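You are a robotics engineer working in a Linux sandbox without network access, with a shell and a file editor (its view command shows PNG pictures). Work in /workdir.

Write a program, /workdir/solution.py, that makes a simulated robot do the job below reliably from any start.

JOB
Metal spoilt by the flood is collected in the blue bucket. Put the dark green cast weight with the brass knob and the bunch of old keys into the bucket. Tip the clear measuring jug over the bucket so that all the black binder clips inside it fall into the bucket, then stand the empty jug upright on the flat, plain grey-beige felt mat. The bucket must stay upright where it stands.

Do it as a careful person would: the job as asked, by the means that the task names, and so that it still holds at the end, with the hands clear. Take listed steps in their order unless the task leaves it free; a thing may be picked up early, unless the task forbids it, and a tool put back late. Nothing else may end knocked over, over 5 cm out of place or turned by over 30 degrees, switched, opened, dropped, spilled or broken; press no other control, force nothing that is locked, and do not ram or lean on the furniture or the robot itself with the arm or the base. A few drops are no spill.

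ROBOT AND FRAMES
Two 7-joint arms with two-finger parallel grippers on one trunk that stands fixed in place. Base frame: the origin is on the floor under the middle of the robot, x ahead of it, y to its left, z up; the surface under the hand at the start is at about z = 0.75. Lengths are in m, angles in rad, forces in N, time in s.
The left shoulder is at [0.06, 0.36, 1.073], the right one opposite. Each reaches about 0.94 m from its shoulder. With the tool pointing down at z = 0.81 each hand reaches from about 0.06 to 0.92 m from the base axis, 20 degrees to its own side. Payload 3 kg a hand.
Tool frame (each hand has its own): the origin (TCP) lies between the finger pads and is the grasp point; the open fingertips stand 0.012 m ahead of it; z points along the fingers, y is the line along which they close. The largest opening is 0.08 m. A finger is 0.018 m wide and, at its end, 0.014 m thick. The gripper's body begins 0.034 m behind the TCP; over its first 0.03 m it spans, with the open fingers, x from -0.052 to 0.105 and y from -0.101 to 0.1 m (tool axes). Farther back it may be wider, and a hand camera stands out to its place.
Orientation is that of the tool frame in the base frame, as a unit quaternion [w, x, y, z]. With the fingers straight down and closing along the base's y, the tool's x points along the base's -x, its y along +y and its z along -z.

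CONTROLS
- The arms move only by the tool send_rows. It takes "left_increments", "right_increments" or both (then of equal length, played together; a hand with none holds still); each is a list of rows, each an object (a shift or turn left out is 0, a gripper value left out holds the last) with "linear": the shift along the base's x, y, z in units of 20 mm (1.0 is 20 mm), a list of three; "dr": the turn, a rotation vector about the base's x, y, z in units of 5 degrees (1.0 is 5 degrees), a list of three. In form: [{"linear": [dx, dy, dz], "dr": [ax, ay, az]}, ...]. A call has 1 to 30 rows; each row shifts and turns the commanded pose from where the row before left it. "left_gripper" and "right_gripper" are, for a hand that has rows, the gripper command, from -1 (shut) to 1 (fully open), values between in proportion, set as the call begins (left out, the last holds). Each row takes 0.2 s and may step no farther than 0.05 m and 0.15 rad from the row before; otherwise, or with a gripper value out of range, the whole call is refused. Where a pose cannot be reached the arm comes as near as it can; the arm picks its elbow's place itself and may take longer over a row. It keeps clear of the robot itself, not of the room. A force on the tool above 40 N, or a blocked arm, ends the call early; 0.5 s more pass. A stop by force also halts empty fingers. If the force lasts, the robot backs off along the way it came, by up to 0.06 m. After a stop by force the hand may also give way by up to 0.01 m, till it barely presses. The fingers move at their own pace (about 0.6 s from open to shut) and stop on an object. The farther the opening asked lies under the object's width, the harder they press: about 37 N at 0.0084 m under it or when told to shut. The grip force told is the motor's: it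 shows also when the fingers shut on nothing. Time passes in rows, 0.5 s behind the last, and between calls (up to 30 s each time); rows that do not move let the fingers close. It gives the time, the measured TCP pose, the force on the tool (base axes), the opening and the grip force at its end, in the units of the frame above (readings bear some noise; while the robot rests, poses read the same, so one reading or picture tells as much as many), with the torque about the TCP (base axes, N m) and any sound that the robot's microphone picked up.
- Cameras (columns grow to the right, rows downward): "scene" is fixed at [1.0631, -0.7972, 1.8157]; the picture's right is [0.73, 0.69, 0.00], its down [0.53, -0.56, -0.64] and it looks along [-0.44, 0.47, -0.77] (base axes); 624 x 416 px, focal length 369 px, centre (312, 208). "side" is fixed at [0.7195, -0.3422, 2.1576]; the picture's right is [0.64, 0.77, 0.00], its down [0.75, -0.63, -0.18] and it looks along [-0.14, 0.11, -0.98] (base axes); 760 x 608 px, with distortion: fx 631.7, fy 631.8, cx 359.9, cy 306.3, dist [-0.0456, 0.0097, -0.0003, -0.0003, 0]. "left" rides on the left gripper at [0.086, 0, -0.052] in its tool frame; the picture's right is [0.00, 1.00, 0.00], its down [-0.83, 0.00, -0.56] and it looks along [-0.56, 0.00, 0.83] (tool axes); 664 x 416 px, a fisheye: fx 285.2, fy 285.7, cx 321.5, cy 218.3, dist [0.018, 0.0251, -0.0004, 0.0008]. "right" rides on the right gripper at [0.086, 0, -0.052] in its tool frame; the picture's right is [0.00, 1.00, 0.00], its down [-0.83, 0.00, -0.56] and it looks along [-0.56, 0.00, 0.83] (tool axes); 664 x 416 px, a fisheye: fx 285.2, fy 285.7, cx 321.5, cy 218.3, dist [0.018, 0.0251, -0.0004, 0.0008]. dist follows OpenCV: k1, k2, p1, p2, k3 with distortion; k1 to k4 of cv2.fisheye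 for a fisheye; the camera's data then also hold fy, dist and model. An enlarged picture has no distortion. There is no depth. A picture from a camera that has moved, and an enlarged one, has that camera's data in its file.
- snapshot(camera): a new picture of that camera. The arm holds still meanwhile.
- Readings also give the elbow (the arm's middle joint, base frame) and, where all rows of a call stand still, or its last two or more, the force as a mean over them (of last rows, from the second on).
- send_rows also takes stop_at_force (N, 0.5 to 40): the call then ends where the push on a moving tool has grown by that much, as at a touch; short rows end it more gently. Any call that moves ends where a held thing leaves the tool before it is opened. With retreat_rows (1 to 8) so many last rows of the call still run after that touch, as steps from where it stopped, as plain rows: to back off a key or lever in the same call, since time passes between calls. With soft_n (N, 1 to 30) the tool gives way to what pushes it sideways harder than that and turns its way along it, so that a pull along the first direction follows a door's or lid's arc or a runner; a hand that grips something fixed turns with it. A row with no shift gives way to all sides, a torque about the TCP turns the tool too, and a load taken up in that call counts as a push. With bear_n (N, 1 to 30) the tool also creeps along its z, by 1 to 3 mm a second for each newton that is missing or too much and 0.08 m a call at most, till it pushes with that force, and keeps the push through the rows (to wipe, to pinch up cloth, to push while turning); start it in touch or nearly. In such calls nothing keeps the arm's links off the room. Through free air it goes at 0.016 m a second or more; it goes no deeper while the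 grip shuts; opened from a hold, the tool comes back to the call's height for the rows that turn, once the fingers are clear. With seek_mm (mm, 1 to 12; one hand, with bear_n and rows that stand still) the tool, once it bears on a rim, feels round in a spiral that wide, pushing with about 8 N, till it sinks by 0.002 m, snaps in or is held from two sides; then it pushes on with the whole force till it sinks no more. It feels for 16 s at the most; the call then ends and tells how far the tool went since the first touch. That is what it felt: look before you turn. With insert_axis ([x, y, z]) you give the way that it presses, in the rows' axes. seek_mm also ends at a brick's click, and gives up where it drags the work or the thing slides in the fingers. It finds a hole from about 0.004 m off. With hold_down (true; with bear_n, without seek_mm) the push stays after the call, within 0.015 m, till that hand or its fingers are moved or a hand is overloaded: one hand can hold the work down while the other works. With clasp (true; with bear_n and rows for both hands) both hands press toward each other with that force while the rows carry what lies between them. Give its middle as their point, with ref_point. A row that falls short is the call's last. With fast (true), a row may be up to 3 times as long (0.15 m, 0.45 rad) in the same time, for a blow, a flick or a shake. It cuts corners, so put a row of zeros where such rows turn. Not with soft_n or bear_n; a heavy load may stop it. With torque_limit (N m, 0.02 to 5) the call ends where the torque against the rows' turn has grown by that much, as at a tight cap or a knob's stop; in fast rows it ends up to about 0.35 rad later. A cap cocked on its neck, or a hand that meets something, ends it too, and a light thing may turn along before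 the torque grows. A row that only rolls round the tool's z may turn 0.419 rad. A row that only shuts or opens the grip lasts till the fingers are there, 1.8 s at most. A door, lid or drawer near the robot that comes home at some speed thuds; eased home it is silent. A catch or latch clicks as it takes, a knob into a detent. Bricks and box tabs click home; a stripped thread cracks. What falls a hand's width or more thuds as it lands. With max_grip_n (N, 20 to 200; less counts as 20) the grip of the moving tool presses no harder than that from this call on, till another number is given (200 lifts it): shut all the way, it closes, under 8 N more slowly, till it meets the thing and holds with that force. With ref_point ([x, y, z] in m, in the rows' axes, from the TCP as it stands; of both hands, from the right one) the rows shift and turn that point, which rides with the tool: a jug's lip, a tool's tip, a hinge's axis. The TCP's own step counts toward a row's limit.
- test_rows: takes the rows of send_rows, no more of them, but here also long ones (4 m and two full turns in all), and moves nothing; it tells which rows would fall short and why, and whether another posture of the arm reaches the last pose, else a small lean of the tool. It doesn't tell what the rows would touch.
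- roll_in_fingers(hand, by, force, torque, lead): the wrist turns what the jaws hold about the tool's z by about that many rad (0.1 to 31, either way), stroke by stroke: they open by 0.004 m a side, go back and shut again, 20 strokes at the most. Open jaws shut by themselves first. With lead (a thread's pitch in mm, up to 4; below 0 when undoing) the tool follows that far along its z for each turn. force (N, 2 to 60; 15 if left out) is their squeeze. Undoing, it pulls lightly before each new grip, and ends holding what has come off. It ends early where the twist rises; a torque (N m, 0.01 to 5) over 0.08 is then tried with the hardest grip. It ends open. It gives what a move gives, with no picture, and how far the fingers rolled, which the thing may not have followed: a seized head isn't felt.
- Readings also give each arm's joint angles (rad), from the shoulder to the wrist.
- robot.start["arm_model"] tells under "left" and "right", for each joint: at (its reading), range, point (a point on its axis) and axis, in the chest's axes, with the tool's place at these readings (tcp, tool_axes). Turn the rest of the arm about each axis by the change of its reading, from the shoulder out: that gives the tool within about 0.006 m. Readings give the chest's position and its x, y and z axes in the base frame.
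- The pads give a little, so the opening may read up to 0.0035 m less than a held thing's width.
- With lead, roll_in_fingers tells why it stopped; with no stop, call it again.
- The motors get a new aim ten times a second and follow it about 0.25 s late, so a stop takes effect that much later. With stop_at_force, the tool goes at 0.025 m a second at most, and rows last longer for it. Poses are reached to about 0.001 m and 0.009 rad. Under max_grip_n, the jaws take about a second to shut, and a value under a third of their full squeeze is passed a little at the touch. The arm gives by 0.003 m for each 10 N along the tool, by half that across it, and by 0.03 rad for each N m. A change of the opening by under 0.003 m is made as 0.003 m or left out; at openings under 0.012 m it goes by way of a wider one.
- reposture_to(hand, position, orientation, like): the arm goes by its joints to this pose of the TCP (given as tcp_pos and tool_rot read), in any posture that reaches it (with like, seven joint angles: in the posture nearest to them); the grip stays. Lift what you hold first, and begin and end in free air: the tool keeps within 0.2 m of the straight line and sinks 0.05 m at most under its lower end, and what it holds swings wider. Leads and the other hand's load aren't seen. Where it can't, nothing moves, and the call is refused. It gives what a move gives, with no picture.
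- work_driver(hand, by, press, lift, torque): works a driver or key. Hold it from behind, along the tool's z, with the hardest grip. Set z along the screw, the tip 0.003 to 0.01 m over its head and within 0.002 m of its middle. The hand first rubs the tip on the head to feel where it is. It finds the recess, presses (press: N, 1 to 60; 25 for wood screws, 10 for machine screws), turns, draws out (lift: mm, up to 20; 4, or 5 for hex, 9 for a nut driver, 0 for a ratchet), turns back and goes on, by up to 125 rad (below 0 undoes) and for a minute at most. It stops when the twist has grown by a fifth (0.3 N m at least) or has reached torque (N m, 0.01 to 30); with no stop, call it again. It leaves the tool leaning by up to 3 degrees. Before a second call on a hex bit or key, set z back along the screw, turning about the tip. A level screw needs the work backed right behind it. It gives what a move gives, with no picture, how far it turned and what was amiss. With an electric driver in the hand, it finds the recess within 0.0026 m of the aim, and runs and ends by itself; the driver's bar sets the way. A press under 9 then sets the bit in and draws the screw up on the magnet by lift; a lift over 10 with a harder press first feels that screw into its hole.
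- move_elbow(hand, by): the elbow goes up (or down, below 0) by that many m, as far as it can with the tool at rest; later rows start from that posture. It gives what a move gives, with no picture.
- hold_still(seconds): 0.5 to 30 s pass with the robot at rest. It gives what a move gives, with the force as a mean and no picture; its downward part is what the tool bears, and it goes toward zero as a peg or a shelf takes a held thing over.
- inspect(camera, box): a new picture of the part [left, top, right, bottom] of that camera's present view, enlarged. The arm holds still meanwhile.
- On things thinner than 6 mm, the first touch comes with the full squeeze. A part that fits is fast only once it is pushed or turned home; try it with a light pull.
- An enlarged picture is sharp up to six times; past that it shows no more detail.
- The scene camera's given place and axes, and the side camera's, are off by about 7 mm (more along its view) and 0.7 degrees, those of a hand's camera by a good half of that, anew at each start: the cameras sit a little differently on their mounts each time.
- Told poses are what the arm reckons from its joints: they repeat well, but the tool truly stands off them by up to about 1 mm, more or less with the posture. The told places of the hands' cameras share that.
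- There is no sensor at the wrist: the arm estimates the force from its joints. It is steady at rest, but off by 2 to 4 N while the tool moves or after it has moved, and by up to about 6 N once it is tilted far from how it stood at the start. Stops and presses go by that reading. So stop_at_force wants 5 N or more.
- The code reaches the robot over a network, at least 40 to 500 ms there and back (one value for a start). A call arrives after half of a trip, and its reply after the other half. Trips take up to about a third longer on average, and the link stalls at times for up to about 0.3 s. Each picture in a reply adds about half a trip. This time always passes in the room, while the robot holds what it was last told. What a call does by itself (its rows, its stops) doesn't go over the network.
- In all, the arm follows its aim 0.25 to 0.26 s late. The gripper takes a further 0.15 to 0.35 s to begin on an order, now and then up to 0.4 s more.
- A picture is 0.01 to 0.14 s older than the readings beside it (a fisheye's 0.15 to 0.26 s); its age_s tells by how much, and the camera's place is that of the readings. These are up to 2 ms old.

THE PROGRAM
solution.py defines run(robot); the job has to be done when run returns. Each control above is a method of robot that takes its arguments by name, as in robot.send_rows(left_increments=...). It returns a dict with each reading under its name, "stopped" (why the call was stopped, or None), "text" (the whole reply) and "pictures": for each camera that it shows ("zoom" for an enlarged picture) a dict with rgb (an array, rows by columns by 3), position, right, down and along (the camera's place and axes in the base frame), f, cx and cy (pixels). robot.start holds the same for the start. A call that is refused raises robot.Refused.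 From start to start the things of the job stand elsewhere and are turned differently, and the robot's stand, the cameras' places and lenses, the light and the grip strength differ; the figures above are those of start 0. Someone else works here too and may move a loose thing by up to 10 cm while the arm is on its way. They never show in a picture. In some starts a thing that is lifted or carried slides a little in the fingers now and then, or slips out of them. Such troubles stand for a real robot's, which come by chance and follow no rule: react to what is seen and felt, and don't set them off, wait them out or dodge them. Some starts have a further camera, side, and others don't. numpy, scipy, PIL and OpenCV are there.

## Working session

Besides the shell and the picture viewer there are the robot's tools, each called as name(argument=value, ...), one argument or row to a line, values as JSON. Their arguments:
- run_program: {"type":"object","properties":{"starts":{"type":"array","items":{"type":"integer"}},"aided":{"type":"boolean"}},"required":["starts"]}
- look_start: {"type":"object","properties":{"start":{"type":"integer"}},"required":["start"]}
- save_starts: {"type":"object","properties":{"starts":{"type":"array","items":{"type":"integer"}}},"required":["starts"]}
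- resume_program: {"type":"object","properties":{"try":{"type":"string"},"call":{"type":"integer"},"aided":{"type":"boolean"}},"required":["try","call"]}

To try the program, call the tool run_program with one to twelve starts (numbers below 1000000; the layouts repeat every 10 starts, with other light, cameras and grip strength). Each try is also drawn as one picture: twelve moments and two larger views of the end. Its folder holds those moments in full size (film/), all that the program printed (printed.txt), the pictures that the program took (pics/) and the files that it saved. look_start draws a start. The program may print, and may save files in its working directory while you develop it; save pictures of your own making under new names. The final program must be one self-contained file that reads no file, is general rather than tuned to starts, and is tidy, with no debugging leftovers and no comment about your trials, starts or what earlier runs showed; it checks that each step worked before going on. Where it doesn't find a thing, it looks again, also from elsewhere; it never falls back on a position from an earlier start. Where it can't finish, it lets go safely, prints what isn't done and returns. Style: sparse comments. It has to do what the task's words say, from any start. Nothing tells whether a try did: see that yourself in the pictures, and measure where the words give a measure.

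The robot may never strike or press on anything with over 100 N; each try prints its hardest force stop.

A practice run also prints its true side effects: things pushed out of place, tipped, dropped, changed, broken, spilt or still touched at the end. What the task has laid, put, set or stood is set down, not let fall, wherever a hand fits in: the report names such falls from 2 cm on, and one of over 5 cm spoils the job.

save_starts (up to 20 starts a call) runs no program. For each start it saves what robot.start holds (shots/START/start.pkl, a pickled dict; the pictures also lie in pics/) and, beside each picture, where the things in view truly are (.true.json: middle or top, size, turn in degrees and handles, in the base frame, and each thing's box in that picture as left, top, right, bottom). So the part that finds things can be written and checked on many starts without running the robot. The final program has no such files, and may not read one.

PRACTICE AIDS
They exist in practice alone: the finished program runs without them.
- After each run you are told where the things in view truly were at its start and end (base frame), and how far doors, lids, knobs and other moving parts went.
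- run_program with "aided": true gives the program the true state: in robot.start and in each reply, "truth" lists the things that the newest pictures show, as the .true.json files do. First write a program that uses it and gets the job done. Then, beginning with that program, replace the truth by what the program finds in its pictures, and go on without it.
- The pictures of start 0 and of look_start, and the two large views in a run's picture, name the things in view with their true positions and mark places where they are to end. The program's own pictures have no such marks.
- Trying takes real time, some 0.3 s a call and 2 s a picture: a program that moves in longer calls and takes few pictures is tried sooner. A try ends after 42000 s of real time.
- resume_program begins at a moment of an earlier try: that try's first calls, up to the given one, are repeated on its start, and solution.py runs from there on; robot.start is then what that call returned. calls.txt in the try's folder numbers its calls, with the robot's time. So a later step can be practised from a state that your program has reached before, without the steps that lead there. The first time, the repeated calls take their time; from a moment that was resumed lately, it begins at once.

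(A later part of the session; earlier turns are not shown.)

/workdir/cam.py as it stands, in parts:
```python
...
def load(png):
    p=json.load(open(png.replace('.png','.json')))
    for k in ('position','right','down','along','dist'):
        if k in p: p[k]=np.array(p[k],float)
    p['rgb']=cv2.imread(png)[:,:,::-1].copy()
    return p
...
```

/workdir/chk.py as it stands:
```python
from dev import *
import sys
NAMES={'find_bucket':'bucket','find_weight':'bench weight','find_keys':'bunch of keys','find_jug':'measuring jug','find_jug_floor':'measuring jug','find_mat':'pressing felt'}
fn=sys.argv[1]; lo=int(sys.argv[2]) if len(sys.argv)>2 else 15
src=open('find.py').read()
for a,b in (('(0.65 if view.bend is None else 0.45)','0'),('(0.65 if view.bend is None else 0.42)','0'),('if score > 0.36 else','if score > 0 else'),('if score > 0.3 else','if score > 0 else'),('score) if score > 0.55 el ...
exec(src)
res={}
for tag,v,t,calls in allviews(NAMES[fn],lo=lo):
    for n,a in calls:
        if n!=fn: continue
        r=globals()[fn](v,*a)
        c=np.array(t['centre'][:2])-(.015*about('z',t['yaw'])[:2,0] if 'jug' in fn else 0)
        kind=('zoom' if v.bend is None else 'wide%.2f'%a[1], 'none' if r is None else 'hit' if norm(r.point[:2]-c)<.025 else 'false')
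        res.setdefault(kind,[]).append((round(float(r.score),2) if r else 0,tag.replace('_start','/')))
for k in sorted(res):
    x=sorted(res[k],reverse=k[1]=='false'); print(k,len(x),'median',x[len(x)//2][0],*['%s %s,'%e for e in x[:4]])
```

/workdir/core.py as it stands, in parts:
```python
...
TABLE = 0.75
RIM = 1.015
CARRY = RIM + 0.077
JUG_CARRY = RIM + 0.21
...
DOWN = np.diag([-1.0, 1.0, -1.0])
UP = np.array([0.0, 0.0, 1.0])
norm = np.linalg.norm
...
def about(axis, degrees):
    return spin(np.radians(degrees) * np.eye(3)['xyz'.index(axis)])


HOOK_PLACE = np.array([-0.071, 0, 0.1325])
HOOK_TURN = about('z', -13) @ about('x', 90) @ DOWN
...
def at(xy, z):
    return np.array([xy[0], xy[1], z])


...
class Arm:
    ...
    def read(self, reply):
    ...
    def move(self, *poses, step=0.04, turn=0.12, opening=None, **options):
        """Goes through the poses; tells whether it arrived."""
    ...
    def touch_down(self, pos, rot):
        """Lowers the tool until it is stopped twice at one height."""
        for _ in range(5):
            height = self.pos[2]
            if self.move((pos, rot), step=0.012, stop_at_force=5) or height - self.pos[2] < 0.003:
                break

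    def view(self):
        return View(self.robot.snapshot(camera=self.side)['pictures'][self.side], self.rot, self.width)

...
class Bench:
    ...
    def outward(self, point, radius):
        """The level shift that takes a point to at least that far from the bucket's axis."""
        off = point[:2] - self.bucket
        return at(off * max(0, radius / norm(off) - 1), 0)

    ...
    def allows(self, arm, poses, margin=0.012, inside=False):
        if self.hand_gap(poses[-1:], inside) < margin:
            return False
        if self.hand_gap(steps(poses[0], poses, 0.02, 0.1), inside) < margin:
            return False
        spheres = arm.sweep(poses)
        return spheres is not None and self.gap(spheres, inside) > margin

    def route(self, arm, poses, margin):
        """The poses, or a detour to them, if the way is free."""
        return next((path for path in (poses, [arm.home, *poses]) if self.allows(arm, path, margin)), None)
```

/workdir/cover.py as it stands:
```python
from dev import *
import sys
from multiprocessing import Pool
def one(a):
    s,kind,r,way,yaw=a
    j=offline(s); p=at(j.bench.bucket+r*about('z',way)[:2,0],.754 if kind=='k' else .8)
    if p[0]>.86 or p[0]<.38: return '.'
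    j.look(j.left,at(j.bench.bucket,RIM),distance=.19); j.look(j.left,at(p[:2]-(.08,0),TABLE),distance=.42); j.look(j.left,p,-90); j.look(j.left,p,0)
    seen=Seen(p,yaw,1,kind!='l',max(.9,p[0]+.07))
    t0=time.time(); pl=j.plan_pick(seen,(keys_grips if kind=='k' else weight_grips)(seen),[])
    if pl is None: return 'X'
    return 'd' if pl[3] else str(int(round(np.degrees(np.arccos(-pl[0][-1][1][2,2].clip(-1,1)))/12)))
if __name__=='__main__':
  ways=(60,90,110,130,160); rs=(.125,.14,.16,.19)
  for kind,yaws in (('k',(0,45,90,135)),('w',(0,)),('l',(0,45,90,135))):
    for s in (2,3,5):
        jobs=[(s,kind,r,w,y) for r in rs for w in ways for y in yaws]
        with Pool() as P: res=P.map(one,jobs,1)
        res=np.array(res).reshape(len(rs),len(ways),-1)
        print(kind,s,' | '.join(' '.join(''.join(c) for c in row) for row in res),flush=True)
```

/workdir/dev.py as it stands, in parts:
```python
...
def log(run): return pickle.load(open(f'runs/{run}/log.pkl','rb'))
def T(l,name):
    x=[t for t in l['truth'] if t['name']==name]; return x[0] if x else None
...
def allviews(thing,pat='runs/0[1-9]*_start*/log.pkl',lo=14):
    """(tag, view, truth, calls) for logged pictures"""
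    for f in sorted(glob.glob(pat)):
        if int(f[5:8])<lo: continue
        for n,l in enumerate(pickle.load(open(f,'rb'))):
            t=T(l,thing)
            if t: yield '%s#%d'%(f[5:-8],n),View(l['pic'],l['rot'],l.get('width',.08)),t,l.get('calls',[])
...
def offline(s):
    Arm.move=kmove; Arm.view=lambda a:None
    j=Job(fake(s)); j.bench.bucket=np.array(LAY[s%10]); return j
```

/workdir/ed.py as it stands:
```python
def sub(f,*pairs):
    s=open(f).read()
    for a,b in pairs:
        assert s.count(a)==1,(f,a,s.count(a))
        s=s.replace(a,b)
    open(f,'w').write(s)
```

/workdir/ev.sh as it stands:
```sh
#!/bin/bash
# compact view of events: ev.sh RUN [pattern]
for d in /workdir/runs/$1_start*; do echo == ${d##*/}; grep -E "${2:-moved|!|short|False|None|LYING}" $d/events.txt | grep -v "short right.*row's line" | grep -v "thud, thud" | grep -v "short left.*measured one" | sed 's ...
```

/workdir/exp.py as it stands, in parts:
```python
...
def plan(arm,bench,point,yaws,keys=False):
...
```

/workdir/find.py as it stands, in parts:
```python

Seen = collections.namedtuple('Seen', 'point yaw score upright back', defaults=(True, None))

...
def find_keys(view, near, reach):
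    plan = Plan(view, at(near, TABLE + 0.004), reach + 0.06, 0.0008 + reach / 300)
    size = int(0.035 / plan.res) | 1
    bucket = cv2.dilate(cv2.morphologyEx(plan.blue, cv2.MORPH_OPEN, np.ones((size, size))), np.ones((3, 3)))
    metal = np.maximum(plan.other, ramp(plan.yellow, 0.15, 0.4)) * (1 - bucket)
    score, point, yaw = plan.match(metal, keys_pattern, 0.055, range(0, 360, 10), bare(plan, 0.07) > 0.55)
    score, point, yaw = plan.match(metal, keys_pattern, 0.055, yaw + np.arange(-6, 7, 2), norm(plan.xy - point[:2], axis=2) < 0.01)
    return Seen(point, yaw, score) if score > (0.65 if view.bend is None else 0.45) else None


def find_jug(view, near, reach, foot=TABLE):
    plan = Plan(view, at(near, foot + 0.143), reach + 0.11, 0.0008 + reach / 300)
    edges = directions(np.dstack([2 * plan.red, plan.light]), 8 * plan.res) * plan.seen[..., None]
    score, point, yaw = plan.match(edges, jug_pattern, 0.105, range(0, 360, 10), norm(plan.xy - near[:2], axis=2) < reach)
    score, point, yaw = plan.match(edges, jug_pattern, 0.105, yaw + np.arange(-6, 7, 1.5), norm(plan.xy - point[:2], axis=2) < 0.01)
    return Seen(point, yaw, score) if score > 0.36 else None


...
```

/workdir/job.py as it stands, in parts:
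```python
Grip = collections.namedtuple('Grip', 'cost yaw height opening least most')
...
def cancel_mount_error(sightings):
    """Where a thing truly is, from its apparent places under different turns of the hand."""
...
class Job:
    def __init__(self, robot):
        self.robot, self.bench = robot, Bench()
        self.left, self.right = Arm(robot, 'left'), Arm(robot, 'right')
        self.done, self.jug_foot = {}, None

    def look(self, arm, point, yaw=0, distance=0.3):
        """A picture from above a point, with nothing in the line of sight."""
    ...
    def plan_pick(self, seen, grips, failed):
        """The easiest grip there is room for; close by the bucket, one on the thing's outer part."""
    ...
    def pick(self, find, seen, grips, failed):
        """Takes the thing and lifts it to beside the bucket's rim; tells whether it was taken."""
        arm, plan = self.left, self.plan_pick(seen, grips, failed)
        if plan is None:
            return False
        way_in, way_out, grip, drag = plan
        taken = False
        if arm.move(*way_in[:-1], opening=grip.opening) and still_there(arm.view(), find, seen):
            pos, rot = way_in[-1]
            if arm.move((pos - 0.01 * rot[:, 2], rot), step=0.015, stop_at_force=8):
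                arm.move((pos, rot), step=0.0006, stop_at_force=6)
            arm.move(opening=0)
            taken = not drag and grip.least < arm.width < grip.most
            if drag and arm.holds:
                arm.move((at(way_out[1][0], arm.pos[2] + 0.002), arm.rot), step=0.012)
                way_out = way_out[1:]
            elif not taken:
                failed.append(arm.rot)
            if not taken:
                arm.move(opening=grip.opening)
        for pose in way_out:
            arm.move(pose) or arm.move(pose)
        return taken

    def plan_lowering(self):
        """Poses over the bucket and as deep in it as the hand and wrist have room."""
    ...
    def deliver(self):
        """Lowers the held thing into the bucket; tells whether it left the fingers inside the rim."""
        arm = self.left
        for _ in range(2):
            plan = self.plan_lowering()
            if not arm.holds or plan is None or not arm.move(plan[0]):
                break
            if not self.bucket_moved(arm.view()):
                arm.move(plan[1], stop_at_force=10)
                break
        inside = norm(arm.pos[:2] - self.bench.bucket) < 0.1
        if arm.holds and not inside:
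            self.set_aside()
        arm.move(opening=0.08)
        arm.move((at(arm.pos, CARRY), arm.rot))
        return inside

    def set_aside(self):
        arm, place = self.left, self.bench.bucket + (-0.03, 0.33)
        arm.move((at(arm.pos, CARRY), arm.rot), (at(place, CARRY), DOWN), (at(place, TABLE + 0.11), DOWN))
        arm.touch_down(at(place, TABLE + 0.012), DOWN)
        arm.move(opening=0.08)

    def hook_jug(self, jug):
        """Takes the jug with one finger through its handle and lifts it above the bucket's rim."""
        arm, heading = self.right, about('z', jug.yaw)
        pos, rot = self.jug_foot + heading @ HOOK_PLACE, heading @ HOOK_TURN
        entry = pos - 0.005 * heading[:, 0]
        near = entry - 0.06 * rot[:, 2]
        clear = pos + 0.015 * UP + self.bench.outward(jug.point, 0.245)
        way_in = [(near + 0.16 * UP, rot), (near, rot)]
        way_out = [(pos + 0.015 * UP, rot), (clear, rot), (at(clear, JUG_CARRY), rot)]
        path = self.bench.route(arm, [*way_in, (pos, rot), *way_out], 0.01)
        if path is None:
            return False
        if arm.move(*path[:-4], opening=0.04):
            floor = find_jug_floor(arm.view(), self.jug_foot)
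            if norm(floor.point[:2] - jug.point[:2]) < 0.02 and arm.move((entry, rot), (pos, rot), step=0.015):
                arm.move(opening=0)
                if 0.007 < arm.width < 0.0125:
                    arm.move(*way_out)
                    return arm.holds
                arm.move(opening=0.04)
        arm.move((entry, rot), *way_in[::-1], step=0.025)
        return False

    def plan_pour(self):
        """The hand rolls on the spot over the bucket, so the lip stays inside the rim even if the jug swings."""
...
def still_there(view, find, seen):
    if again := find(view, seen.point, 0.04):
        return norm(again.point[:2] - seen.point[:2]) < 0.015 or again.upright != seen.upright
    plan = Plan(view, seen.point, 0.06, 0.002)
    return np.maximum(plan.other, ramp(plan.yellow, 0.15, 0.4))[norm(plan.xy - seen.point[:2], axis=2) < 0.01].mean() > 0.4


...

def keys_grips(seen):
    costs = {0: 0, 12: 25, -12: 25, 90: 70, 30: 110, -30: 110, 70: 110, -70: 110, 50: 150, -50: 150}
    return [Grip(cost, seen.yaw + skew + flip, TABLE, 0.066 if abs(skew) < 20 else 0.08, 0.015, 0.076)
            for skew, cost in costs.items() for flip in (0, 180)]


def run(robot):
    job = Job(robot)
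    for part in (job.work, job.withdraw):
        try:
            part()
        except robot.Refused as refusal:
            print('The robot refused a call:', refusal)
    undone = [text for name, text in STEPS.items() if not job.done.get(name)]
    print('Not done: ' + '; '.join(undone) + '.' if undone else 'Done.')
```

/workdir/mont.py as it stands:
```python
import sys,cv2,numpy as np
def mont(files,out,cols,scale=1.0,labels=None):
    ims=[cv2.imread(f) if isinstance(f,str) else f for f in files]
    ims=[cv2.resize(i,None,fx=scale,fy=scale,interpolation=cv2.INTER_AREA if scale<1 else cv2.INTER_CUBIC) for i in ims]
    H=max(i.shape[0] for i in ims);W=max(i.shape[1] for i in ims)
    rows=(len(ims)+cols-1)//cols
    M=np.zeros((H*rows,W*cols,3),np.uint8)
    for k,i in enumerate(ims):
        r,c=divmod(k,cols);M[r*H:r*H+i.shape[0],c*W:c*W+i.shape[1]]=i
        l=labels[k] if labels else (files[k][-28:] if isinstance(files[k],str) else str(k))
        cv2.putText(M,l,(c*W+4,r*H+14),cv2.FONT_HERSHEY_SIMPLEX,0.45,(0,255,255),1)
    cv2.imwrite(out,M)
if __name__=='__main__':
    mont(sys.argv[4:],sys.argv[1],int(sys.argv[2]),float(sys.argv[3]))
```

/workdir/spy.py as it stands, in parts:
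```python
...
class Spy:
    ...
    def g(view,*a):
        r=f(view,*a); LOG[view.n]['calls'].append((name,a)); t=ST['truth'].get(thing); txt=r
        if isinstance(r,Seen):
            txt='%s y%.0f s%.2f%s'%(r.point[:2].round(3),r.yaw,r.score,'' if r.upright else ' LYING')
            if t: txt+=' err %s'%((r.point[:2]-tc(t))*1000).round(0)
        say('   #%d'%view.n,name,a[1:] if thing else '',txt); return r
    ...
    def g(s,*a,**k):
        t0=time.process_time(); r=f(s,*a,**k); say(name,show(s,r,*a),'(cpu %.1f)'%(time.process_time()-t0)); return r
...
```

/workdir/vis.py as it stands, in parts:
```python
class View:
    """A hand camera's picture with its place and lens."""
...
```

run_program(
  starts=[40,41,42,43,44,45,46,47,48,49],
  aided=true,
)

```text
start 40: the program ran to its end; ended at 297 s after 154 calls; force stops 0; side effects: none; picture: runs/020_start40/film.png
truly, at the start (base frame, m): bench weight middle [0.62, 0.373, 0.777], turned 7.0 degrees; bucket middle [0.608, 0.004, 0.882], turned -14.0 degrees; bunch of keys middle [0.722, 0.453, 0.753], turned -178.0 degrees; measuring jug middle [0.635, -0.292, 0.822], turned -180.0 degrees; binder clip middle [0.667, -0.292, 0.762], turned -90.0 degrees; binder clip middle [0.644, -0.292, 0.778], turned -90.0 degrees; pressing felt middle [0.544, -0.621, 0.752], turned 52.0 degrees; bucket handle middle [0.576, -0.125, 0.988], turned to 93.0 degrees (shut 93.0, open -93.0)
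truly, at the end (base frame, m): bench weight middle [0.603, 0.002, 0.781], turned 13.0 degrees; bucket middle [0.608, 0.004, 0.882], turned -14.0 degrees; bunch of keys middle [0.604, 0.001, 0.811], turned -175.0 degrees; measuring jug middle [0.527, -0.609, 0.827], turned 159.0 degrees; binder clip middle [0.591, -0.057, 0.762], turned -10.0 degrees; binder clip middle [0.669, -0.035, 0.779], turned -46.0 degrees; pressing felt middle [0.544, -0.621, 0.752], turned 52.0 degrees
truly, parts that move: bucket handle turns from 93 (shut) to -93 (open) degrees: 93 at the start, 93 to 93 on the way, 93 at the end; wet hardback cover turns from 0 (shut) to 178 (open) degrees: -0 at the start, -0 to -0 on the way, -0 at the end
Done.

start 41: the program ran to its end; ended at 212 s after 113 calls; force stops 0; side effects: none; picture: runs/020_start41/film.png
truly, at the start (base frame, m): bench weight middle [0.569, 0.41, 0.777], turned -114.0 degrees; bucket middle [0.694, 0.121, 0.882], turned 52.0 degrees; bunch of keys middle [0.787, 0.582, 0.753], turned -97.0 degrees; measuring jug middle [0.685, -0.168, 0.822], turned -180.0 degrees; binder clip middle [0.717, -0.168, 0.762], turned -90.0 degrees; binder clip middle [0.694, -0.168, 0.778], turned -90.0 degrees; pressing felt middle [0.685, -0.462, 0.752], turned 92.0 degrees
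truly, at the end (base frame, m): bench weight middle [0.7, 0.123, 0.781], turned -113.0 degrees; bucket middle [0.695, 0.121, 0.882], turned 52.0 degrees; bunch of keys middle [0.699, 0.122, 0.811], turned -97.0 degrees; measuring jug middle [0.669, -0.466, 0.827], turned 160.0 degrees; binder clip middle [0.715, 0.051, 0.762], turned 149.0 degrees; binder clip middle [0.748, 0.101, 0.762], turned 162.0 degrees; pressing felt middle [0.685, -0.462, 0.752], turned 92.0 degrees
truly, parts that move: bucket handle turns from 93 (shut) to -93 (open) degrees: 93 at the start, 93 to 93 on the way, 93 at the end
Done.

start 42: the program ran to its end; ended at 235 s after 127 calls; force stops 0; side effects: none; picture: runs/020_start42/film.png
truly, at the start (base frame, m): bench weight middle [0.399, 0.395, 0.777], turned -66.0 degrees; bucket middle [0.537, 0.092, 0.882], turned -69.0 degrees; bunch of keys middle [0.732, 0.559, 0.753], turned 32.0 degrees; measuring jug middle [0.535, -0.192, 0.822], turned -180.0 degrees; binder clip middle [0.567, -0.192, 0.762], turned -90.0 degrees; binder clip middle [0.544, -0.192, 0.778], turned -90.0 degrees; pressing felt middle [0.494, -0.581, 0.752], turned -139.0 degrees; bucket handle middle [0.413, 0.045, 0.988], turned to 93.0 degrees (shut 93.0, open -93.0)
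truly, at the end (base frame, m): bench weight middle [0.545, 0.092, 0.781], turned -62.0 degrees; bucket middle [0.536, 0.09, 0.882], turned -69.0 degrees; bunch of keys middle [0.483, 0.075, 0.757], turned 40.0 degrees; measuring jug middle [0.476, -0.579, 0.827], turned 155.0 degrees; binder clip middle [0.596, 0.088, 0.77], turned -146.0 degrees; binder clip middle [0.566, 0.021, 0.756], turned -65.0 degrees; pressing felt middle [0.494, -0.581, 0.752], turned -139.0 degrees
truly, parts that move: bucket handle turns from 93 (shut) to -93 (open) degrees: 93 at the start, 93 to 93 on the way, 93 at the end
Done.

start 43: the program ran to its end; ended at 240 s after 127 calls; force stops 0; side effects: none; picture: runs/020_start43/film.png
truly, at the start (base frame, m): bench weight middle [0.616, 0.447, 0.777], turned 99.0 degrees; bucket middle [0.714, 0.178, 0.882], turned 141.0 degrees; bunch of keys middle [0.792, 0.622, 0.753], turned 34.0 degrees; measuring jug middle [0.685, -0.116, 0.822], turned 180.0 degrees; binder clip middle [0.717, -0.116, 0.762], turned -90.0 degrees; binder clip middle [0.694, -0.116, 0.778], turned -90.0 degrees; pressing felt middle [0.706, -0.422, 0.752], turned -120.0 degrees
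truly, at the end (base frame, m): bench weight middle [0.72, 0.179, 0.781], turned 99.0 degrees; bucket middle [0.714, 0.178, 0.882], turned 141.0 degrees; bunch of keys middle [0.665, 0.204, 0.768], turned 82.0 degrees; measuring jug middle [0.695, -0.426, 0.827], turned 160.0 degrees; binder clip middle [0.77, 0.135, 0.762], turned 174.0 degrees; binder clip middle [0.699, 0.107, 0.762], turned 95.0 degrees; pressing felt middle [0.706, -0.422, 0.752], turned -120.0 degrees
truly, parts that move: bucket handle turns from 93 (shut) to -93 (open) degrees: 93 at the start, 93 to 93 on the way, 93 at the end; wet hardback cover turns from 0 (shut) to 178 (open) degrees: -0 at the start, -0 to -0 on the way, -0 at the end
Done.

start 44: the program ran to its end; ended at 221 s after 129 calls; force stops 0; side effects: none; picture: runs/020_start44/film.png
truly, at the start (base frame, m): bench weight middle [0.436, 0.235, 0.777], turned -42.0 degrees; bucket middle [0.657, 0.15, 0.882], turned 90.0 degrees; bunch of keys middle [0.767, 0.505, 0.753], turned -140.0 degrees; measuring jug middle [0.622, -0.18, 0.822], turned -180.0 degrees; binder clip middle [0.654, -0.18, 0.762], turned -90.0 degrees; binder clip middle [0.631, -0.18, 0.778], turned -90.0 degrees; pressing felt middle [0.547, -0.482, 0.752], turned 67.0 degrees
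truly, at the end (base frame, m): bench weight middle [0.665, 0.154, 0.781], turned -44.0 degrees; bucket middle [0.658, 0.15, 0.882], turned 90.0 degrees; bunch of keys middle [0.624, 0.091, 0.757], turned 120.0 degrees; measuring jug middle [0.542, -0.476, 0.827], turned 160.0 degrees; binder clip middle [0.598, 0.209, 0.762], turned 124.0 degrees; binder clip middle [0.651, 0.104, 0.782], turned -163.0 degrees; pressing felt middle [0.547, -0.482, 0.752], turned 67.0 degrees
truly, parts that move: bucket handle turns from 93 (shut) to -93 (open) degrees: 93 at the start, 93 to 93 on the way, 93 at the end; wet hardback cover turns from 0 (shut) to 178 (open) degrees: -0 at the start, -0 to -0 on the way, -0 at the end
Done.

start 45: the program ran to its end; ended at 279 s after 154 calls; force stops 0; side effects: none; picture: runs/020_start45/film.png
truly, at the start (base frame, m): bench weight middle [0.722, 0.198, 0.777], turned -89.0 degrees; bucket middle [0.668, -0.078, 0.882], turned -32.0 degrees; bunch of keys middle [0.829, 0.281, 0.753], turned 160.0 degrees; measuring jug middle [0.685, -0.348, 0.822], turned 180.0 degrees; binder clip middle [0.717, -0.348, 0.762], turned -90.0 degrees; binder clip middle [0.693, -0.348, 0.778], turned -90.0 degrees; pressing felt middle [0.72, -0.541, 0.752], turned 12.0 degrees; bucket handle middle [0.598, -0.191, 0.988], turned to 93.0 degrees (shut 93.0, open -93.0)
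truly, at the end (base frame, m): bench weight middle [0.664, -0.077, 0.781], turned -90.0 degrees; bucket middle [0.668, -0.078, 0.882], turned -32.0 degrees; bunch of keys middle [0.606, -0.056, 0.766], turned 141.0 degrees; measuring jug middle [0.715, -0.545, 0.827], turned 160.0 degrees; binder clip middle [0.715, -0.105, 0.779], turned -168.0 degrees; binder clip middle [0.729, -0.028, 0.762], turned 8.0 degrees; pressing felt middle [0.72, -0.541, 0.752], turned 12.0 degrees; bucket handle middle [0.598, -0.191, 0.988], turned to 93.0 degrees (shut 93.0, open -93.0)
truly, parts that move: bucket handle turns from 93 (shut) to -93 (open) degrees: 93 at the start, 93 to 93 on the way, 93 at the end; wet hardback cover turns from 0 (shut) to 178 (open) degrees: -0 at the start, -0 to -0 on the way, -0 at the end
Done.

start 46: the program ran to its end; ended at 357 s after 162 calls; force stops 0; side effects: none; picture: runs/020_start46/film.png
truly, at the start (base frame, m): bench weight middle [0.536, 0.248, 0.777], turned -132.0 degrees; bucket middle [0.599, -0.026, 0.882], turned 98.0 degrees; bunch of keys middle [0.695, 0.24, 0.753], turned -175.0 degrees; measuring jug middle [0.635, -0.417, 0.822], turned 180.0 degrees; binder clip middle [0.667, -0.417, 0.762], turned -90.0 degrees; binder clip middle [0.643, -0.417, 0.778], turned -90.0 degrees; pressing felt middle [0.498, -0.641, 0.752], turned -83.0 degrees
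truly, at the end (base frame, m): bench weight middle [0.599, -0.03, 0.781], turned -131.0 degrees; bucket middle [0.599, -0.026, 0.882], turned 98.0 degrees; bunch of keys middle [0.553, 0.012, 0.757], turned 171.0 degrees; measuring jug middle [0.49, -0.631, 0.827], turned 162.0 degrees; binder clip middle [0.647, -0.081, 0.756], turned 96.0 degrees; binder clip middle [0.671, -0.012, 0.762], turned 26.0 degrees; pressing felt middle [0.498, -0.641, 0.752], turned -83.0 degrees
truly, parts that move: bucket handle turns from 93 (shut) to -93 (open) degrees: 93 at the start, 93 to 93 on the way, 93 at the end
Done.

start 47: the program ran to its end; ended at 202 s after 111 calls; force stops 0; side effects: none; picture: runs/020_start47/film.png
truly, at the start (base frame, m): bench weight middle [0.582, 0.324, 0.777], turned 74.0 degrees; bucket middle [0.632, 0.029, 0.882], turned 1.0 degrees; bunch of keys middle [0.822, 0.45, 0.753], turned -137.0 degrees; measuring jug middle [0.645, -0.23, 0.822], turned -180.0 degrees; binder clip middle [0.677, -0.23, 0.762], turned -90.0 degrees; binder clip middle [0.654, -0.23, 0.778], turned -90.0 degrees; pressing felt middle [0.595, -0.629, 0.752], turned 106.0 degrees
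truly, at the end (base frame, m): bench weight middle [0.63, 0.029, 0.781], turned 75.0 degrees; bucket middle [0.632, 0.029, 0.882], turned 1.0 degrees; bunch of keys middle [0.629, 0.029, 0.811], turned -137.0 degrees; measuring jug middle [0.591, -0.634, 0.827], turned 161.0 degrees; binder clip middle [0.667, -0.034, 0.756], turned -31.0 degrees; binder clip middle [0.707, 0.029, 0.762], turned -145.0 degrees; pressing felt middle [0.595, -0.629, 0.752], turned 106.0 degrees
truly, parts that move: bucket handle turns from 93 (shut) to -93 (open) degrees: 93 at the start, 93 to 93 on the way, 93 at the end; wet hardback cover turns from 0 (shut) to 178 (open) degrees: -0 at the start, -0 to -0 on the way, -0 at the end
Done.

start 48: the program ran to its end; ended at 207 s after 111 calls; force stops 0; side effects: none; picture: runs/020_start48/film.png
truly, at the start (base frame, m): bench weight middle [0.648, 0.522, 0.777], turned -33.0 degrees; bucket middle [0.711, 0.157, 0.882], turned 159.0 degrees; bunch of keys middle [0.789, 0.537, 0.753], turned 85.0 degrees; measuring jug middle [0.685, -0.112, 0.822], turned -180.0 degrees; binder clip middle [0.717, -0.112, 0.762], turned -90.0 degrees; binder clip middle [0.694, -0.112, 0.778], turned -90.0 degrees; pressing felt middle [0.654, -0.498, 0.752], turned 83.0 degrees
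truly, at the end (base frame, m): bench weight middle [0.713, 0.152, 0.781], turned -32.0 degrees; bucket middle [0.711, 0.157, 0.882], turned 159.0 degrees; bunch of keys middle [0.713, 0.152, 0.811], turned 84.0 degrees; measuring jug middle [0.644, -0.49, 0.827], turned 160.0 degrees; binder clip middle [0.723, 0.079, 0.756], turned 97.0 degrees; binder clip middle [0.639, 0.143, 0.762], turned -178.0 degrees; pressing felt middle [0.654, -0.498, 0.752], turned 82.0 degrees
truly, parts that move: bucket handle turns from 93 (shut) to -93 (open) degrees: 93 at the start, 93 to 93 on the way, 93 at the end
Done.

start 49: the program ran to its end; ended at 206 s after 112 calls; force stops 0; side effects: none; picture: runs/020_start49/film.png
truly, at the start (base frame, m): bench weight middle [0.421, 0.438, 0.777], turned -10.0 degrees; bucket middle [0.606, 0.137, 0.882], turned -171.0 degrees; bunch of keys middle [0.698, 0.493, 0.753], turned 155.0 degrees; measuring jug middle [0.585, -0.144, 0.822], turned -180.0 degrees; binder clip middle [0.617, -0.144, 0.762], turned -90.0 degrees; binder clip middle [0.594, -0.144, 0.778], turned -90.0 degrees; pressing felt middle [0.503, -0.503, 0.752], turned 162.0 degrees; bucket handle middle [0.586, 0.268, 0.988], turned to 93.0 degrees (shut 93.0, open -93.0)
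truly, at the end (base frame, m): bench weight middle [0.608, 0.141, 0.781], turned -6.0 degrees; bucket middle [0.606, 0.137, 0.882], turned -171.0 degrees; bunch of keys middle [0.605, 0.14, 0.811], turned 153.0 degrees; measuring jug middle [0.486, -0.51, 0.827], turned 160.0 degrees; binder clip middle [0.611, 0.086, 0.762], turned -48.0 degrees; binder clip middle [0.627, 0.184, 0.762], turned 99.0 degrees; pressing felt middle [0.503, -0.503, 0.752], turned 162.0 degrees; bucket handle middle [0.586, 0.268, 0.988], turned to 93.0 degrees (shut 93.0, open -93.0)
truly, parts that move: bucket handle turns from 93 (shut) to -93 (open) degrees: 93 at the start, 93 to 93 on the way, 93 at the end
Done.
```

```bash
cd /workdir; ./ev.sh 020 'moved|!|short|False|None|LYING|repost|hook_jug|^ *[0-9]+ pour' 130 | grep -v -E "find_bucket \(0.11,\) None|True, 0.009" | sed 's/[()]//g; s/the held thing left the tool/LEFT/'; grep -h dark_area runs/020_*/events.txt | awk '{printf "%.5f ", $4}'; echo; grep -c "short right" runs/020_*/events.txt | sed 's/.*start//; s/.events.txt//' | xargs
```

```text
== 020_start40
  26    #9 find_weight 0.04, [0.603 0.371] y7 s0.66 LYING err [-17.  -2.]
  40   !  3 left hand: LEFT [] L [0.5905, 0.3269, 0.9393] R [0.45, -0.5001, 1.2495]
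  45 deliver False 
  67   moved bench weight [0.606, 0.35] 12.0 -> [0.662, 0.363] 12.0 L [0.6044, 0.3498, 0.8554]
  67    #17 find_weight 0.04, None
  83 pick False, 0.0603 
 145   reposture left [0.279, -0.513, -0.466, 2.058, -0.223, 1.552, -0.131]
 228 hook_jug True, 0.0101 
 247 pour True, 0.0101 
 295   reposture left [0.283, -0.513, -0.469, 2.058, -0.222, 1.552, -0.133]
== 020_start41
 156   ! None ['heard: thud'] L [0.6678, 0.4716, 1.3446] R [0.6875, 0.1037, 1.1748]
== 020_start42
  73   moved bunch of keys [0.732, 0.559] 32.0 -> [0.689, 0.528] 48.0 L [0.7313, 0.5592, 0.8208]
  73   moved bunch of keys [0.689, 0.528] 48.0 -> [0.671, 0.515] 50.0 L None R None
  78 pick False, 0.0661 
  83   reposture left [0.103, -0.476, -0.342, 2.059, -0.152, 1.539, -0.199]
 208   reposture right [0.112, -0.48, -0.347, 2.061, -0.155, 1.536, -0.197]
== 020_start43
  80   moved bunch of keys [0.792, 0.622] 34.0 -> [0.847, 0.622] 29.0 L [0.7927, 0.6205, 0.8213]
  80   moved bunch of keys [0.847, 0.622] 29.0 -> [0.863, 0.622] 29.0 L None R None
  86 pick False, 0.066 
 113   moved bunch of keys [0.863, 0.622] 29.0 -> [0.866, 0.608] -4.0 L [0.8655, 0.6207, 0.7684]
== 020_start44
  72   moved bunch of keys [0.767, 0.505] -140.0 -> [0.818, 0.577] -125.0 L [0.7672, 0.5052, 0.7714]
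  84 pick False, 0.0655 
 107   short left [0.8187 0.5781 0.7631] for [0.818 0.578 0.762] row's line, as far along as the tool got [-0.099  1.211 -0.326  0
== 020_start45
  12    #4 find_weight 0.35, [0.713 0.195] y90 s0.64 LYING err [-9. -3.]
  25    #9 find_weight 0.04, [0.717 0.204] y91 s0.61 LYING err [-5.  6.]
  73   moved bunch of keys [0.829, 0.281] 160.0 -> [0.865, 0.244] 164.0 L [0.8297, 0.2803, 0.8214] R [0.4501, -0.4997, 1.2503]
  76   moved bunch of keys [0.869, 0.24] 166.0 -> [0.879, 0.23] 167.0 L [0.8294, 0.2797, 0.7715] R [0.4501, -0.4998, 1.2503]
  87 pick False, 0.0661 
  94   reposture left [0.103, -0.478, -0.34, 2.061, -0.155, 1.534, -0.194]
 126   moved bunch of keys [0.879, 0.23] 167.0 -> [0.877, 0.237] 170.0 L [0.8789, 0.23, 0.7675] R [0.45, -0.4999, 1.2501]
 127   moved bunch of keys [0.877, 0.237] 170.0 -> [0.853, 0.244] 160.0 L [0.8439, 0.2298, 0.8077] R [0.45, -0.4999, 1.25]
 127   !  2 left hand: LEFT [] L [0.8439, 0.2298, 0.8077] R [0.45, -0.4999, 1.25]
 135 deliver False 
 167   moved bunch of keys [0.853, 0.244] 160.0 -> [0.855, 0.252] 165.0 L [0.8542, 0.2448, 0.7674]
== 020_start46
  56   ! None ['heard: thud'] L [0.6, -0.0306, 0.8802]
 101   moved bunch of keys [0.695, 0.241] -175.0 -> [0.693, 0.257] 177.0 L [0.6962, 0.2403, 0.8196]
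 101   !  2 left hand: LEFT [] L [0.6962, 0.2403, 0.8196]
 111 deliver False 
 161   short left [0.695  0.258  0.7629] for [0.695 0.259 0.762] row's line, as far along as the tool got [ 2.489 -1.105 -2.213  1
 165   !  2 left hand: LEFT [] L [0.6944, 0.2588, 0.8218]
 172 deliver False 
 189   reposture left [0.464, -0.569, -0.592, 2.054, -0.302, 1.573, -0.047]
 221   moved bunch of keys [0.691, 0.257] 175.0 -> [0.688, 0.263] -177.0 L [0.6938, 0.2566, 0.7668]
== 020_start47
== 020_start48
== 020_start49
 180   reposture right [0.316, -0.524, -0.49, 2.058, -0.239, 1.553, -0.11]
0.00202 0.00000 0.00166 0.00000 0.00190 0.00000 0.00306 0.00000 0.00153 0.00000 0.00117 0.00000 0.00123 0.00000 0.00134 0.00000 0.00153 0.00000 0.00325 0.00000 
40:2 41:2 42:2 43:2 44:2 45:2 46:2 47:2 48:2 49:2
```

```bash
cd /workdir && (OMP_NUM_THREADS=1 python3 chk.py find_bucket 15 > /tmp/b.txt; sed -i "s/'wide%.2f'%a\[1\]/'wide%.2f'%a[-1] if fn!='find_jug_floor' else 'f'/" chk.py; OMP_NUM_THREADS=1 python3 chk.py find_jug_floor 20 > /tmp/f.txt; OMP_NUM_THREADS=1 python3 chk.py find_mat 15 > /tmp/m.txt) & cd /workdir; OMP_NUM_THREADS=1 python3 chk.py find_jug 15; wait; for f in b f m; do echo $f; cat /tmp/$f.txt; done; grep -h find_jug_floor runs/0{15,16,20}*/events.txt | sed 's/.*err//' | xargs
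```

```text
('wide0.11', 'hit') 80 median 0.68 0.53 015/0#54, 0.54 015/0#52, 0.54 016/7#36, 0.55 020/41#39,
('wide0.33', 'hit') 20 median 0.66 0.53 015/0#51, 0.53 015/5#37, 0.54 016/1#55, 0.54 016/3#35,
('wide0.35', 'hit') 20 median 0.61 0.49 020/45#42, 0.52 020/41#38, 0.52 020/43#44, 0.54 020/45#51,
('zoom', 'hit') 80 median 0.58 0.42 015/0#53, 0.44 016/7#37, 0.45 020/47#39, 0.46 015/0#55,
b
('wide0.02', 'hit') 157 median 0.6 0.44 016/2#13, 0.45 016/2#11, 0.45 016/2#22, 0.45 020/41#23,
('wide0.11', 'hit') 228 median 0.55 0.21 020/41#11, 0.21 020/41#22, 0.22 016/2#21, 0.22 020/40#35,
('wide0.35', 'hit') 52 median 0.56 0.32 016/8#0, 0.32 020/41#0, 0.35 016/3#1, 0.36 020/48#1,
f
('f', 'hit') 10 median 0.48 0.45 020/44#40, 0.46 020/40#48, 0.46 020/43#41, 0.46 020/48#34,
m
('wide0.35', 'hit') 40 median 0.89 0.66 016/6#36, 0.68 020/47#36, 0.74 020/47#27, 0.77 016/6#27,
[ 7. -0.] [-4. 3.] [1. 1.] [3. 4.] [-1. 2.] [-6. 0.] [-1. 2.] [-1. 3.] [-7. -2.] [-4. 6.] [5. 8.] [-7. -4.] [-3. 3.] [1. 0.] [1. 2.] [-2. -5.] [8. 9.] [-7. -9.] [12. 6.] [-13. -5.]
```

```bash
cd /workdir && cat > t.py <<'E'
from dev import *
errs=[];pre=[];neg=[]
for f in sorted(glob.glob('runs/0[12]*/log.pkl')):
    if int(f[5:8])<15: continue
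    L=pickle.load(open(f,'rb')); z=[]
    for l in L:
        for n,a in l['calls']:
            if n in('find_keys','find_weight'):
                v=View(l['pic'],l['rot'],l['width']); t=T(l,'bunch of keys' if 'keys' in n else 'bench weight')
                if a[1]==.015:
                    r=globals()[n](v,*a); z=z+[(v,r.point)] if r else []
                    if len(z)==2: p,e=cancel_mount_error(z); errs.append(e); z=[]
                elif a[1]==.04:
                    r=globals()[n](v,*a)
                    if r and norm(np.array(t['centre'][:2])-a[0][:2])<.005: pre.append((round(1000*norm(r.point[:2]-a[0][:2])),n[5],r.upright==(t['tilt']<5 or n[5]=='k')))
                elif a[1]>.3: z=[]
            if n=='find_keys' and a[1] in(.015,.11) and len(neg)<40 and f[5:8]=='020':
                r=find_jug(v,a[0],a[1]) ; neg.append(r and round(r.score,2))
print('mount',np.sort(errs)[-12:]*1000,np.median(errs)); print(sorted(pre)[-14:]); print(neg)
E
OMP_NUM_THREADS=1 python3 t.py &
cat > cover2.py <<'E'
from dev import *
rng=np.random.default_rng(1); bad=0
for i in range(60):
    j=offline(int(rng.integers(20))); b=np.array([rng.uniform(.5,.75),rng.uniform(-.12,.22)]); j.bench.bucket=b
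    jug=np.array([np.clip(b[0]+rng.uniform(-.04,.05),.52,.72),b[1]-rng.uniform(.25,.4)]); mat=np.array([rng.uniform(.47,.75),min(jug[1]-.2,rng.uniform(-.68,-.4))])
    a=j.right; a.move(a.home); j.look(a,at((.45,-.4),TABLE),distance=.42); P=at(jug,.893); j.look(a,P,80); j.look(a,P,0)
    heading=about('z',rng.uniform(-8,8)); pos,rot=at(jug,TABLE)+heading@HOOK_PLACE,heading@HOOK_TURN; entry=pos-.005*heading[:,0]; near=entry-.06*rot[:,2]; clear=pos+.015*UP+j.bench.outward(P,.245)
    path=j.bench.route(a,[(near+.16*UP,rot),(near,rot),(pos,rot),(pos+.015*UP,rot),(clear,rot),(at(clear,JUG_CARRY),rot)],.01)
    msg=[]
    if path is None: msg.append('HOOK')
    else:
        a.move(*path); p=j.plan_pour()
        if p is None: msg.append('POUR')
        else:
            tilt=np.degrees(np.arccos(np.clip(p[-1][1][2]@p[0][1][2],-1,1)))
            if tilt<130: msg.append('tilt%.0f'%tilt)
            a.move(*p); a.move(*p[::-1])
        for yaw in (-20,0,-40,20,-60):
            h=about('z',yaw); ps,lv=at(mat,.755)+h@HOOK_PLACE,h@HOOK_TURN
            if j.bench.allows(a,[(at(ps,JUG_CARRY),lv),(ps+.06*UP,lv),(ps,lv),(ps-.07*lv[:,2],lv)],.02): break
        else: msg.append('STAND')
    a=j.left; a.move(a.home); j.look(a,at(b,RIM),distance=.19)
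    if norm(a.pos[:2]-b)>.15: msg.append('LOOKIN')
    a.move(a.home); a.move((at(b+.25*about('z',110)[:2,0],CARRY),DOWN)); p=j.plan_lowering()
    if p is None or p[1][0][2]>.9: msg.append('LOW%s'%(p and round(p[1][0][2],2)))
    if msg: print(b,jug,mat,*msg)
E
OMP_NUM_THREADS=1 timeout 500 python3 cover2.py; wait
```

```text
[ 0.738 -0.071] [ 0.72  -0.368] [ 0.589 -0.568] LOW0.91
[ 0.709 -0.101] [ 0.704 -0.435] [ 0.644 -0.635] LOW0.91
[ 0.745 -0.053] [ 0.72  -0.361] [ 0.642 -0.61 ] LOW0.91
mount [5.483 5.517 5.569 5.573 5.615 5.773 6.13  6.525 6.613 6.733 6.872 7.439] 0.0036669304262060215
[(6, 'k', True), (6, 'k', True), (6, 'w', True), (7, 'k', True), (7, 'w', True), (8, 'k', True), (8, 'w', False), (10, 'w', True), (10, 'w', True), (14, 'w', False), (14, 'w', True), (14, 'w', True), (15, 'w', False), (16, 'w', False)]
[None, None, None, None, None, None, None, None, np.float32(0.39), None, np.float32(0.37), None, None, None, None, None, None, None, None, None, np.float32(0.37), None, None, None, None, None, None, None, None, None, np.float32(0.36), None, None, None, None, None, None, None, None, None]
```

```bash
cd /workdir && python3 - <<'E'
from ed import sub
s=open('job.py').read()
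a=s.index('def keys_grips'); b=s.index('def run(')
s=s[:a]+'''def keys_grips(seen):
    """Across the heads if possible, and with the fingertips coming down on bare wood."""
    for skew, cost in {0: 0, 12: 25, -12: 25, 90: 70, 30: 110, -30: 110, 70: 110, -70: 110, 50: 150, -50: 150}.items():
        opening = 0.066 if abs(skew) < 20 else 0.08
        along, across = abs(seen.clutter @ about('z', seen.yaw + skew)[:2, :2]).T
        cost += min(200, 2 * np.sum((along < 0.012) & (abs(across - opening / 2 - 0.007) < 0.01)))
        for flip in (0, 180):
            yield Grip(cost, seen.yaw + skew + flip, TABLE, opening, 0.015, 0.076)


'''+s[b:]
a=s.index('    def set_aside'); b=s.index('    def hook_jug')
s=s[:a]+'''    def put_back(self):
        arm, (grip, *way_out) = self.left, self.last_pick
        arm.move((at(arm.pos, CARRY), arm.rot), *way_out[::-1])
        arm.touch_down(*grip)
        arm.move(opening=0.08)
        arm.move(*way_out)

'''+s[b:]
s=s.replace('self.set_aside()','self.put_back()')
open('job.py','w').write(s)
sub('job.py',("self.done, self.jug_foot = {}, None","self.done, self.last_pick, self.jug_foot = {}, None, None"),
("""        taken = False
""","""        self.last_pick, taken = [way_in[-1], *way_out], False
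"""),
("< 0.015 or again.upright != seen.upright","< 0.025"),
("norm(floor.point[:2] - jug.point[:2]) < 0.02 and","norm(floor.point[:2] - jug.point[:2]) < 0.025 and"))
sub('find.py',("'point yaw score upright back', defaults=(True, None))","'point yaw score upright clutter back', defaults=(True, None, None))"),
("    return Seen(point, yaw, score) if score > (0.65 if view.bend is None else 0.45) else None",
"    clutter = plan.xy[(metal > 0.5) & plan.seen] - point[:2]\n    return Seen(point, yaw, score, clutter=clutter) if score > (0.65 if view.bend is None else 0.45) else None"))
sub('cover.py',("Seen(p,yaw,1,kind!='l',max","Seen(p,yaw,1,kind!='l',np.zeros((0,2)),max"))
E
cat > t.py <<'E'
from dev import *
k=0
for tag,v,t,calls in allviews('bunch of keys',lo=17):
    for n,a in calls:
        if n=='find_keys' and a[1]==.015 and (r:=find_keys(v,*a)):
            k+=1
            if k%8==0: print(tag,t['tilt'],[int(g.cost) for g in keys_grips(r)][::2])
K={0:(.722,.453),1:(.787,.582),2:(.732,.559),3:(.792,.622),4:(.767,.505),5:(.829,.281),6:(.695,.24),7:(.822,.45),8:(.789,.537),9:(.698,.493)}
for s in (3,5,6,7):
    o=[]
    for way in range(0,360,60):
        w=''
        for yaw in (0,45,90,135):
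            j=offline(s); p=at(K[s]+.1*about('z',way)[:2,0],.754); a=j.left; a.move(a.home)
            j.look(a,at(np.array(K[s])-(.08,0),TABLE),distance=.42); ok=''
            for y in(-90,0):
                j.look(a,p,y)
                if abs(norm(a.pos-p)-.3015)>.002: ok+='?'
            seen=Seen(p,yaw,1,True,np.zeros((0,2)),p[0]+.07); pl=j.plan_pick(seen,keys_grips(seen),[])
            w+='X' if pl is None else 'd' if pl[3] else str(int(round(np.degrees(np.arccos(-pl[0][-1][1][2,2].clip(-1,1)))/12)))
        o.append(w+ok)
    print(s,*o)
E
OMP_NUM_THREADS=1 timeout 550 python3 t.py
```

```text
017_start30#51 0 [0, 35, 33, 70, 132, 138, 110, 110, 172, 180]
017_start33#28 0 [0, 29, 31, 70, 136, 136, 110, 110, 174, 174]
017_start35#35 0 [0, 37, 53, 70, 142, 176, 110, 110, 182, 210]
017_start35#67 180 [0, 39, 41, 70, 150, 154, 110, 110, 190, 196]
017_start36#43 0 [0, 37, 37, 70, 156, 158, 110, 110, 194, 204]
017_start39#43 0 [0, 31, 41, 70, 156, 168, 110, 110, 196, 206]
020_start41#20 0 [0, 35, 61, 70, 182, 206, 110, 110, 226, 242]
020_start43#26 0 [0, 35, 31, 70, 120, 142, 110, 110, 160, 186]
020_start45#25 0 [0, 49, 37, 70, 168, 154, 110, 110, 202, 198]
020_start46#35 0 [0, 33, 37, 70, 160, 152, 110, 110, 198, 198]
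3 3434 2222 1111 1111 1111 1111
5 3333 1111 1111 1111 2222 2dd2
6 33d2 1111 1111 1122 XXXX XXXX
7 2422 1111 1111 1111 1111 1111
```

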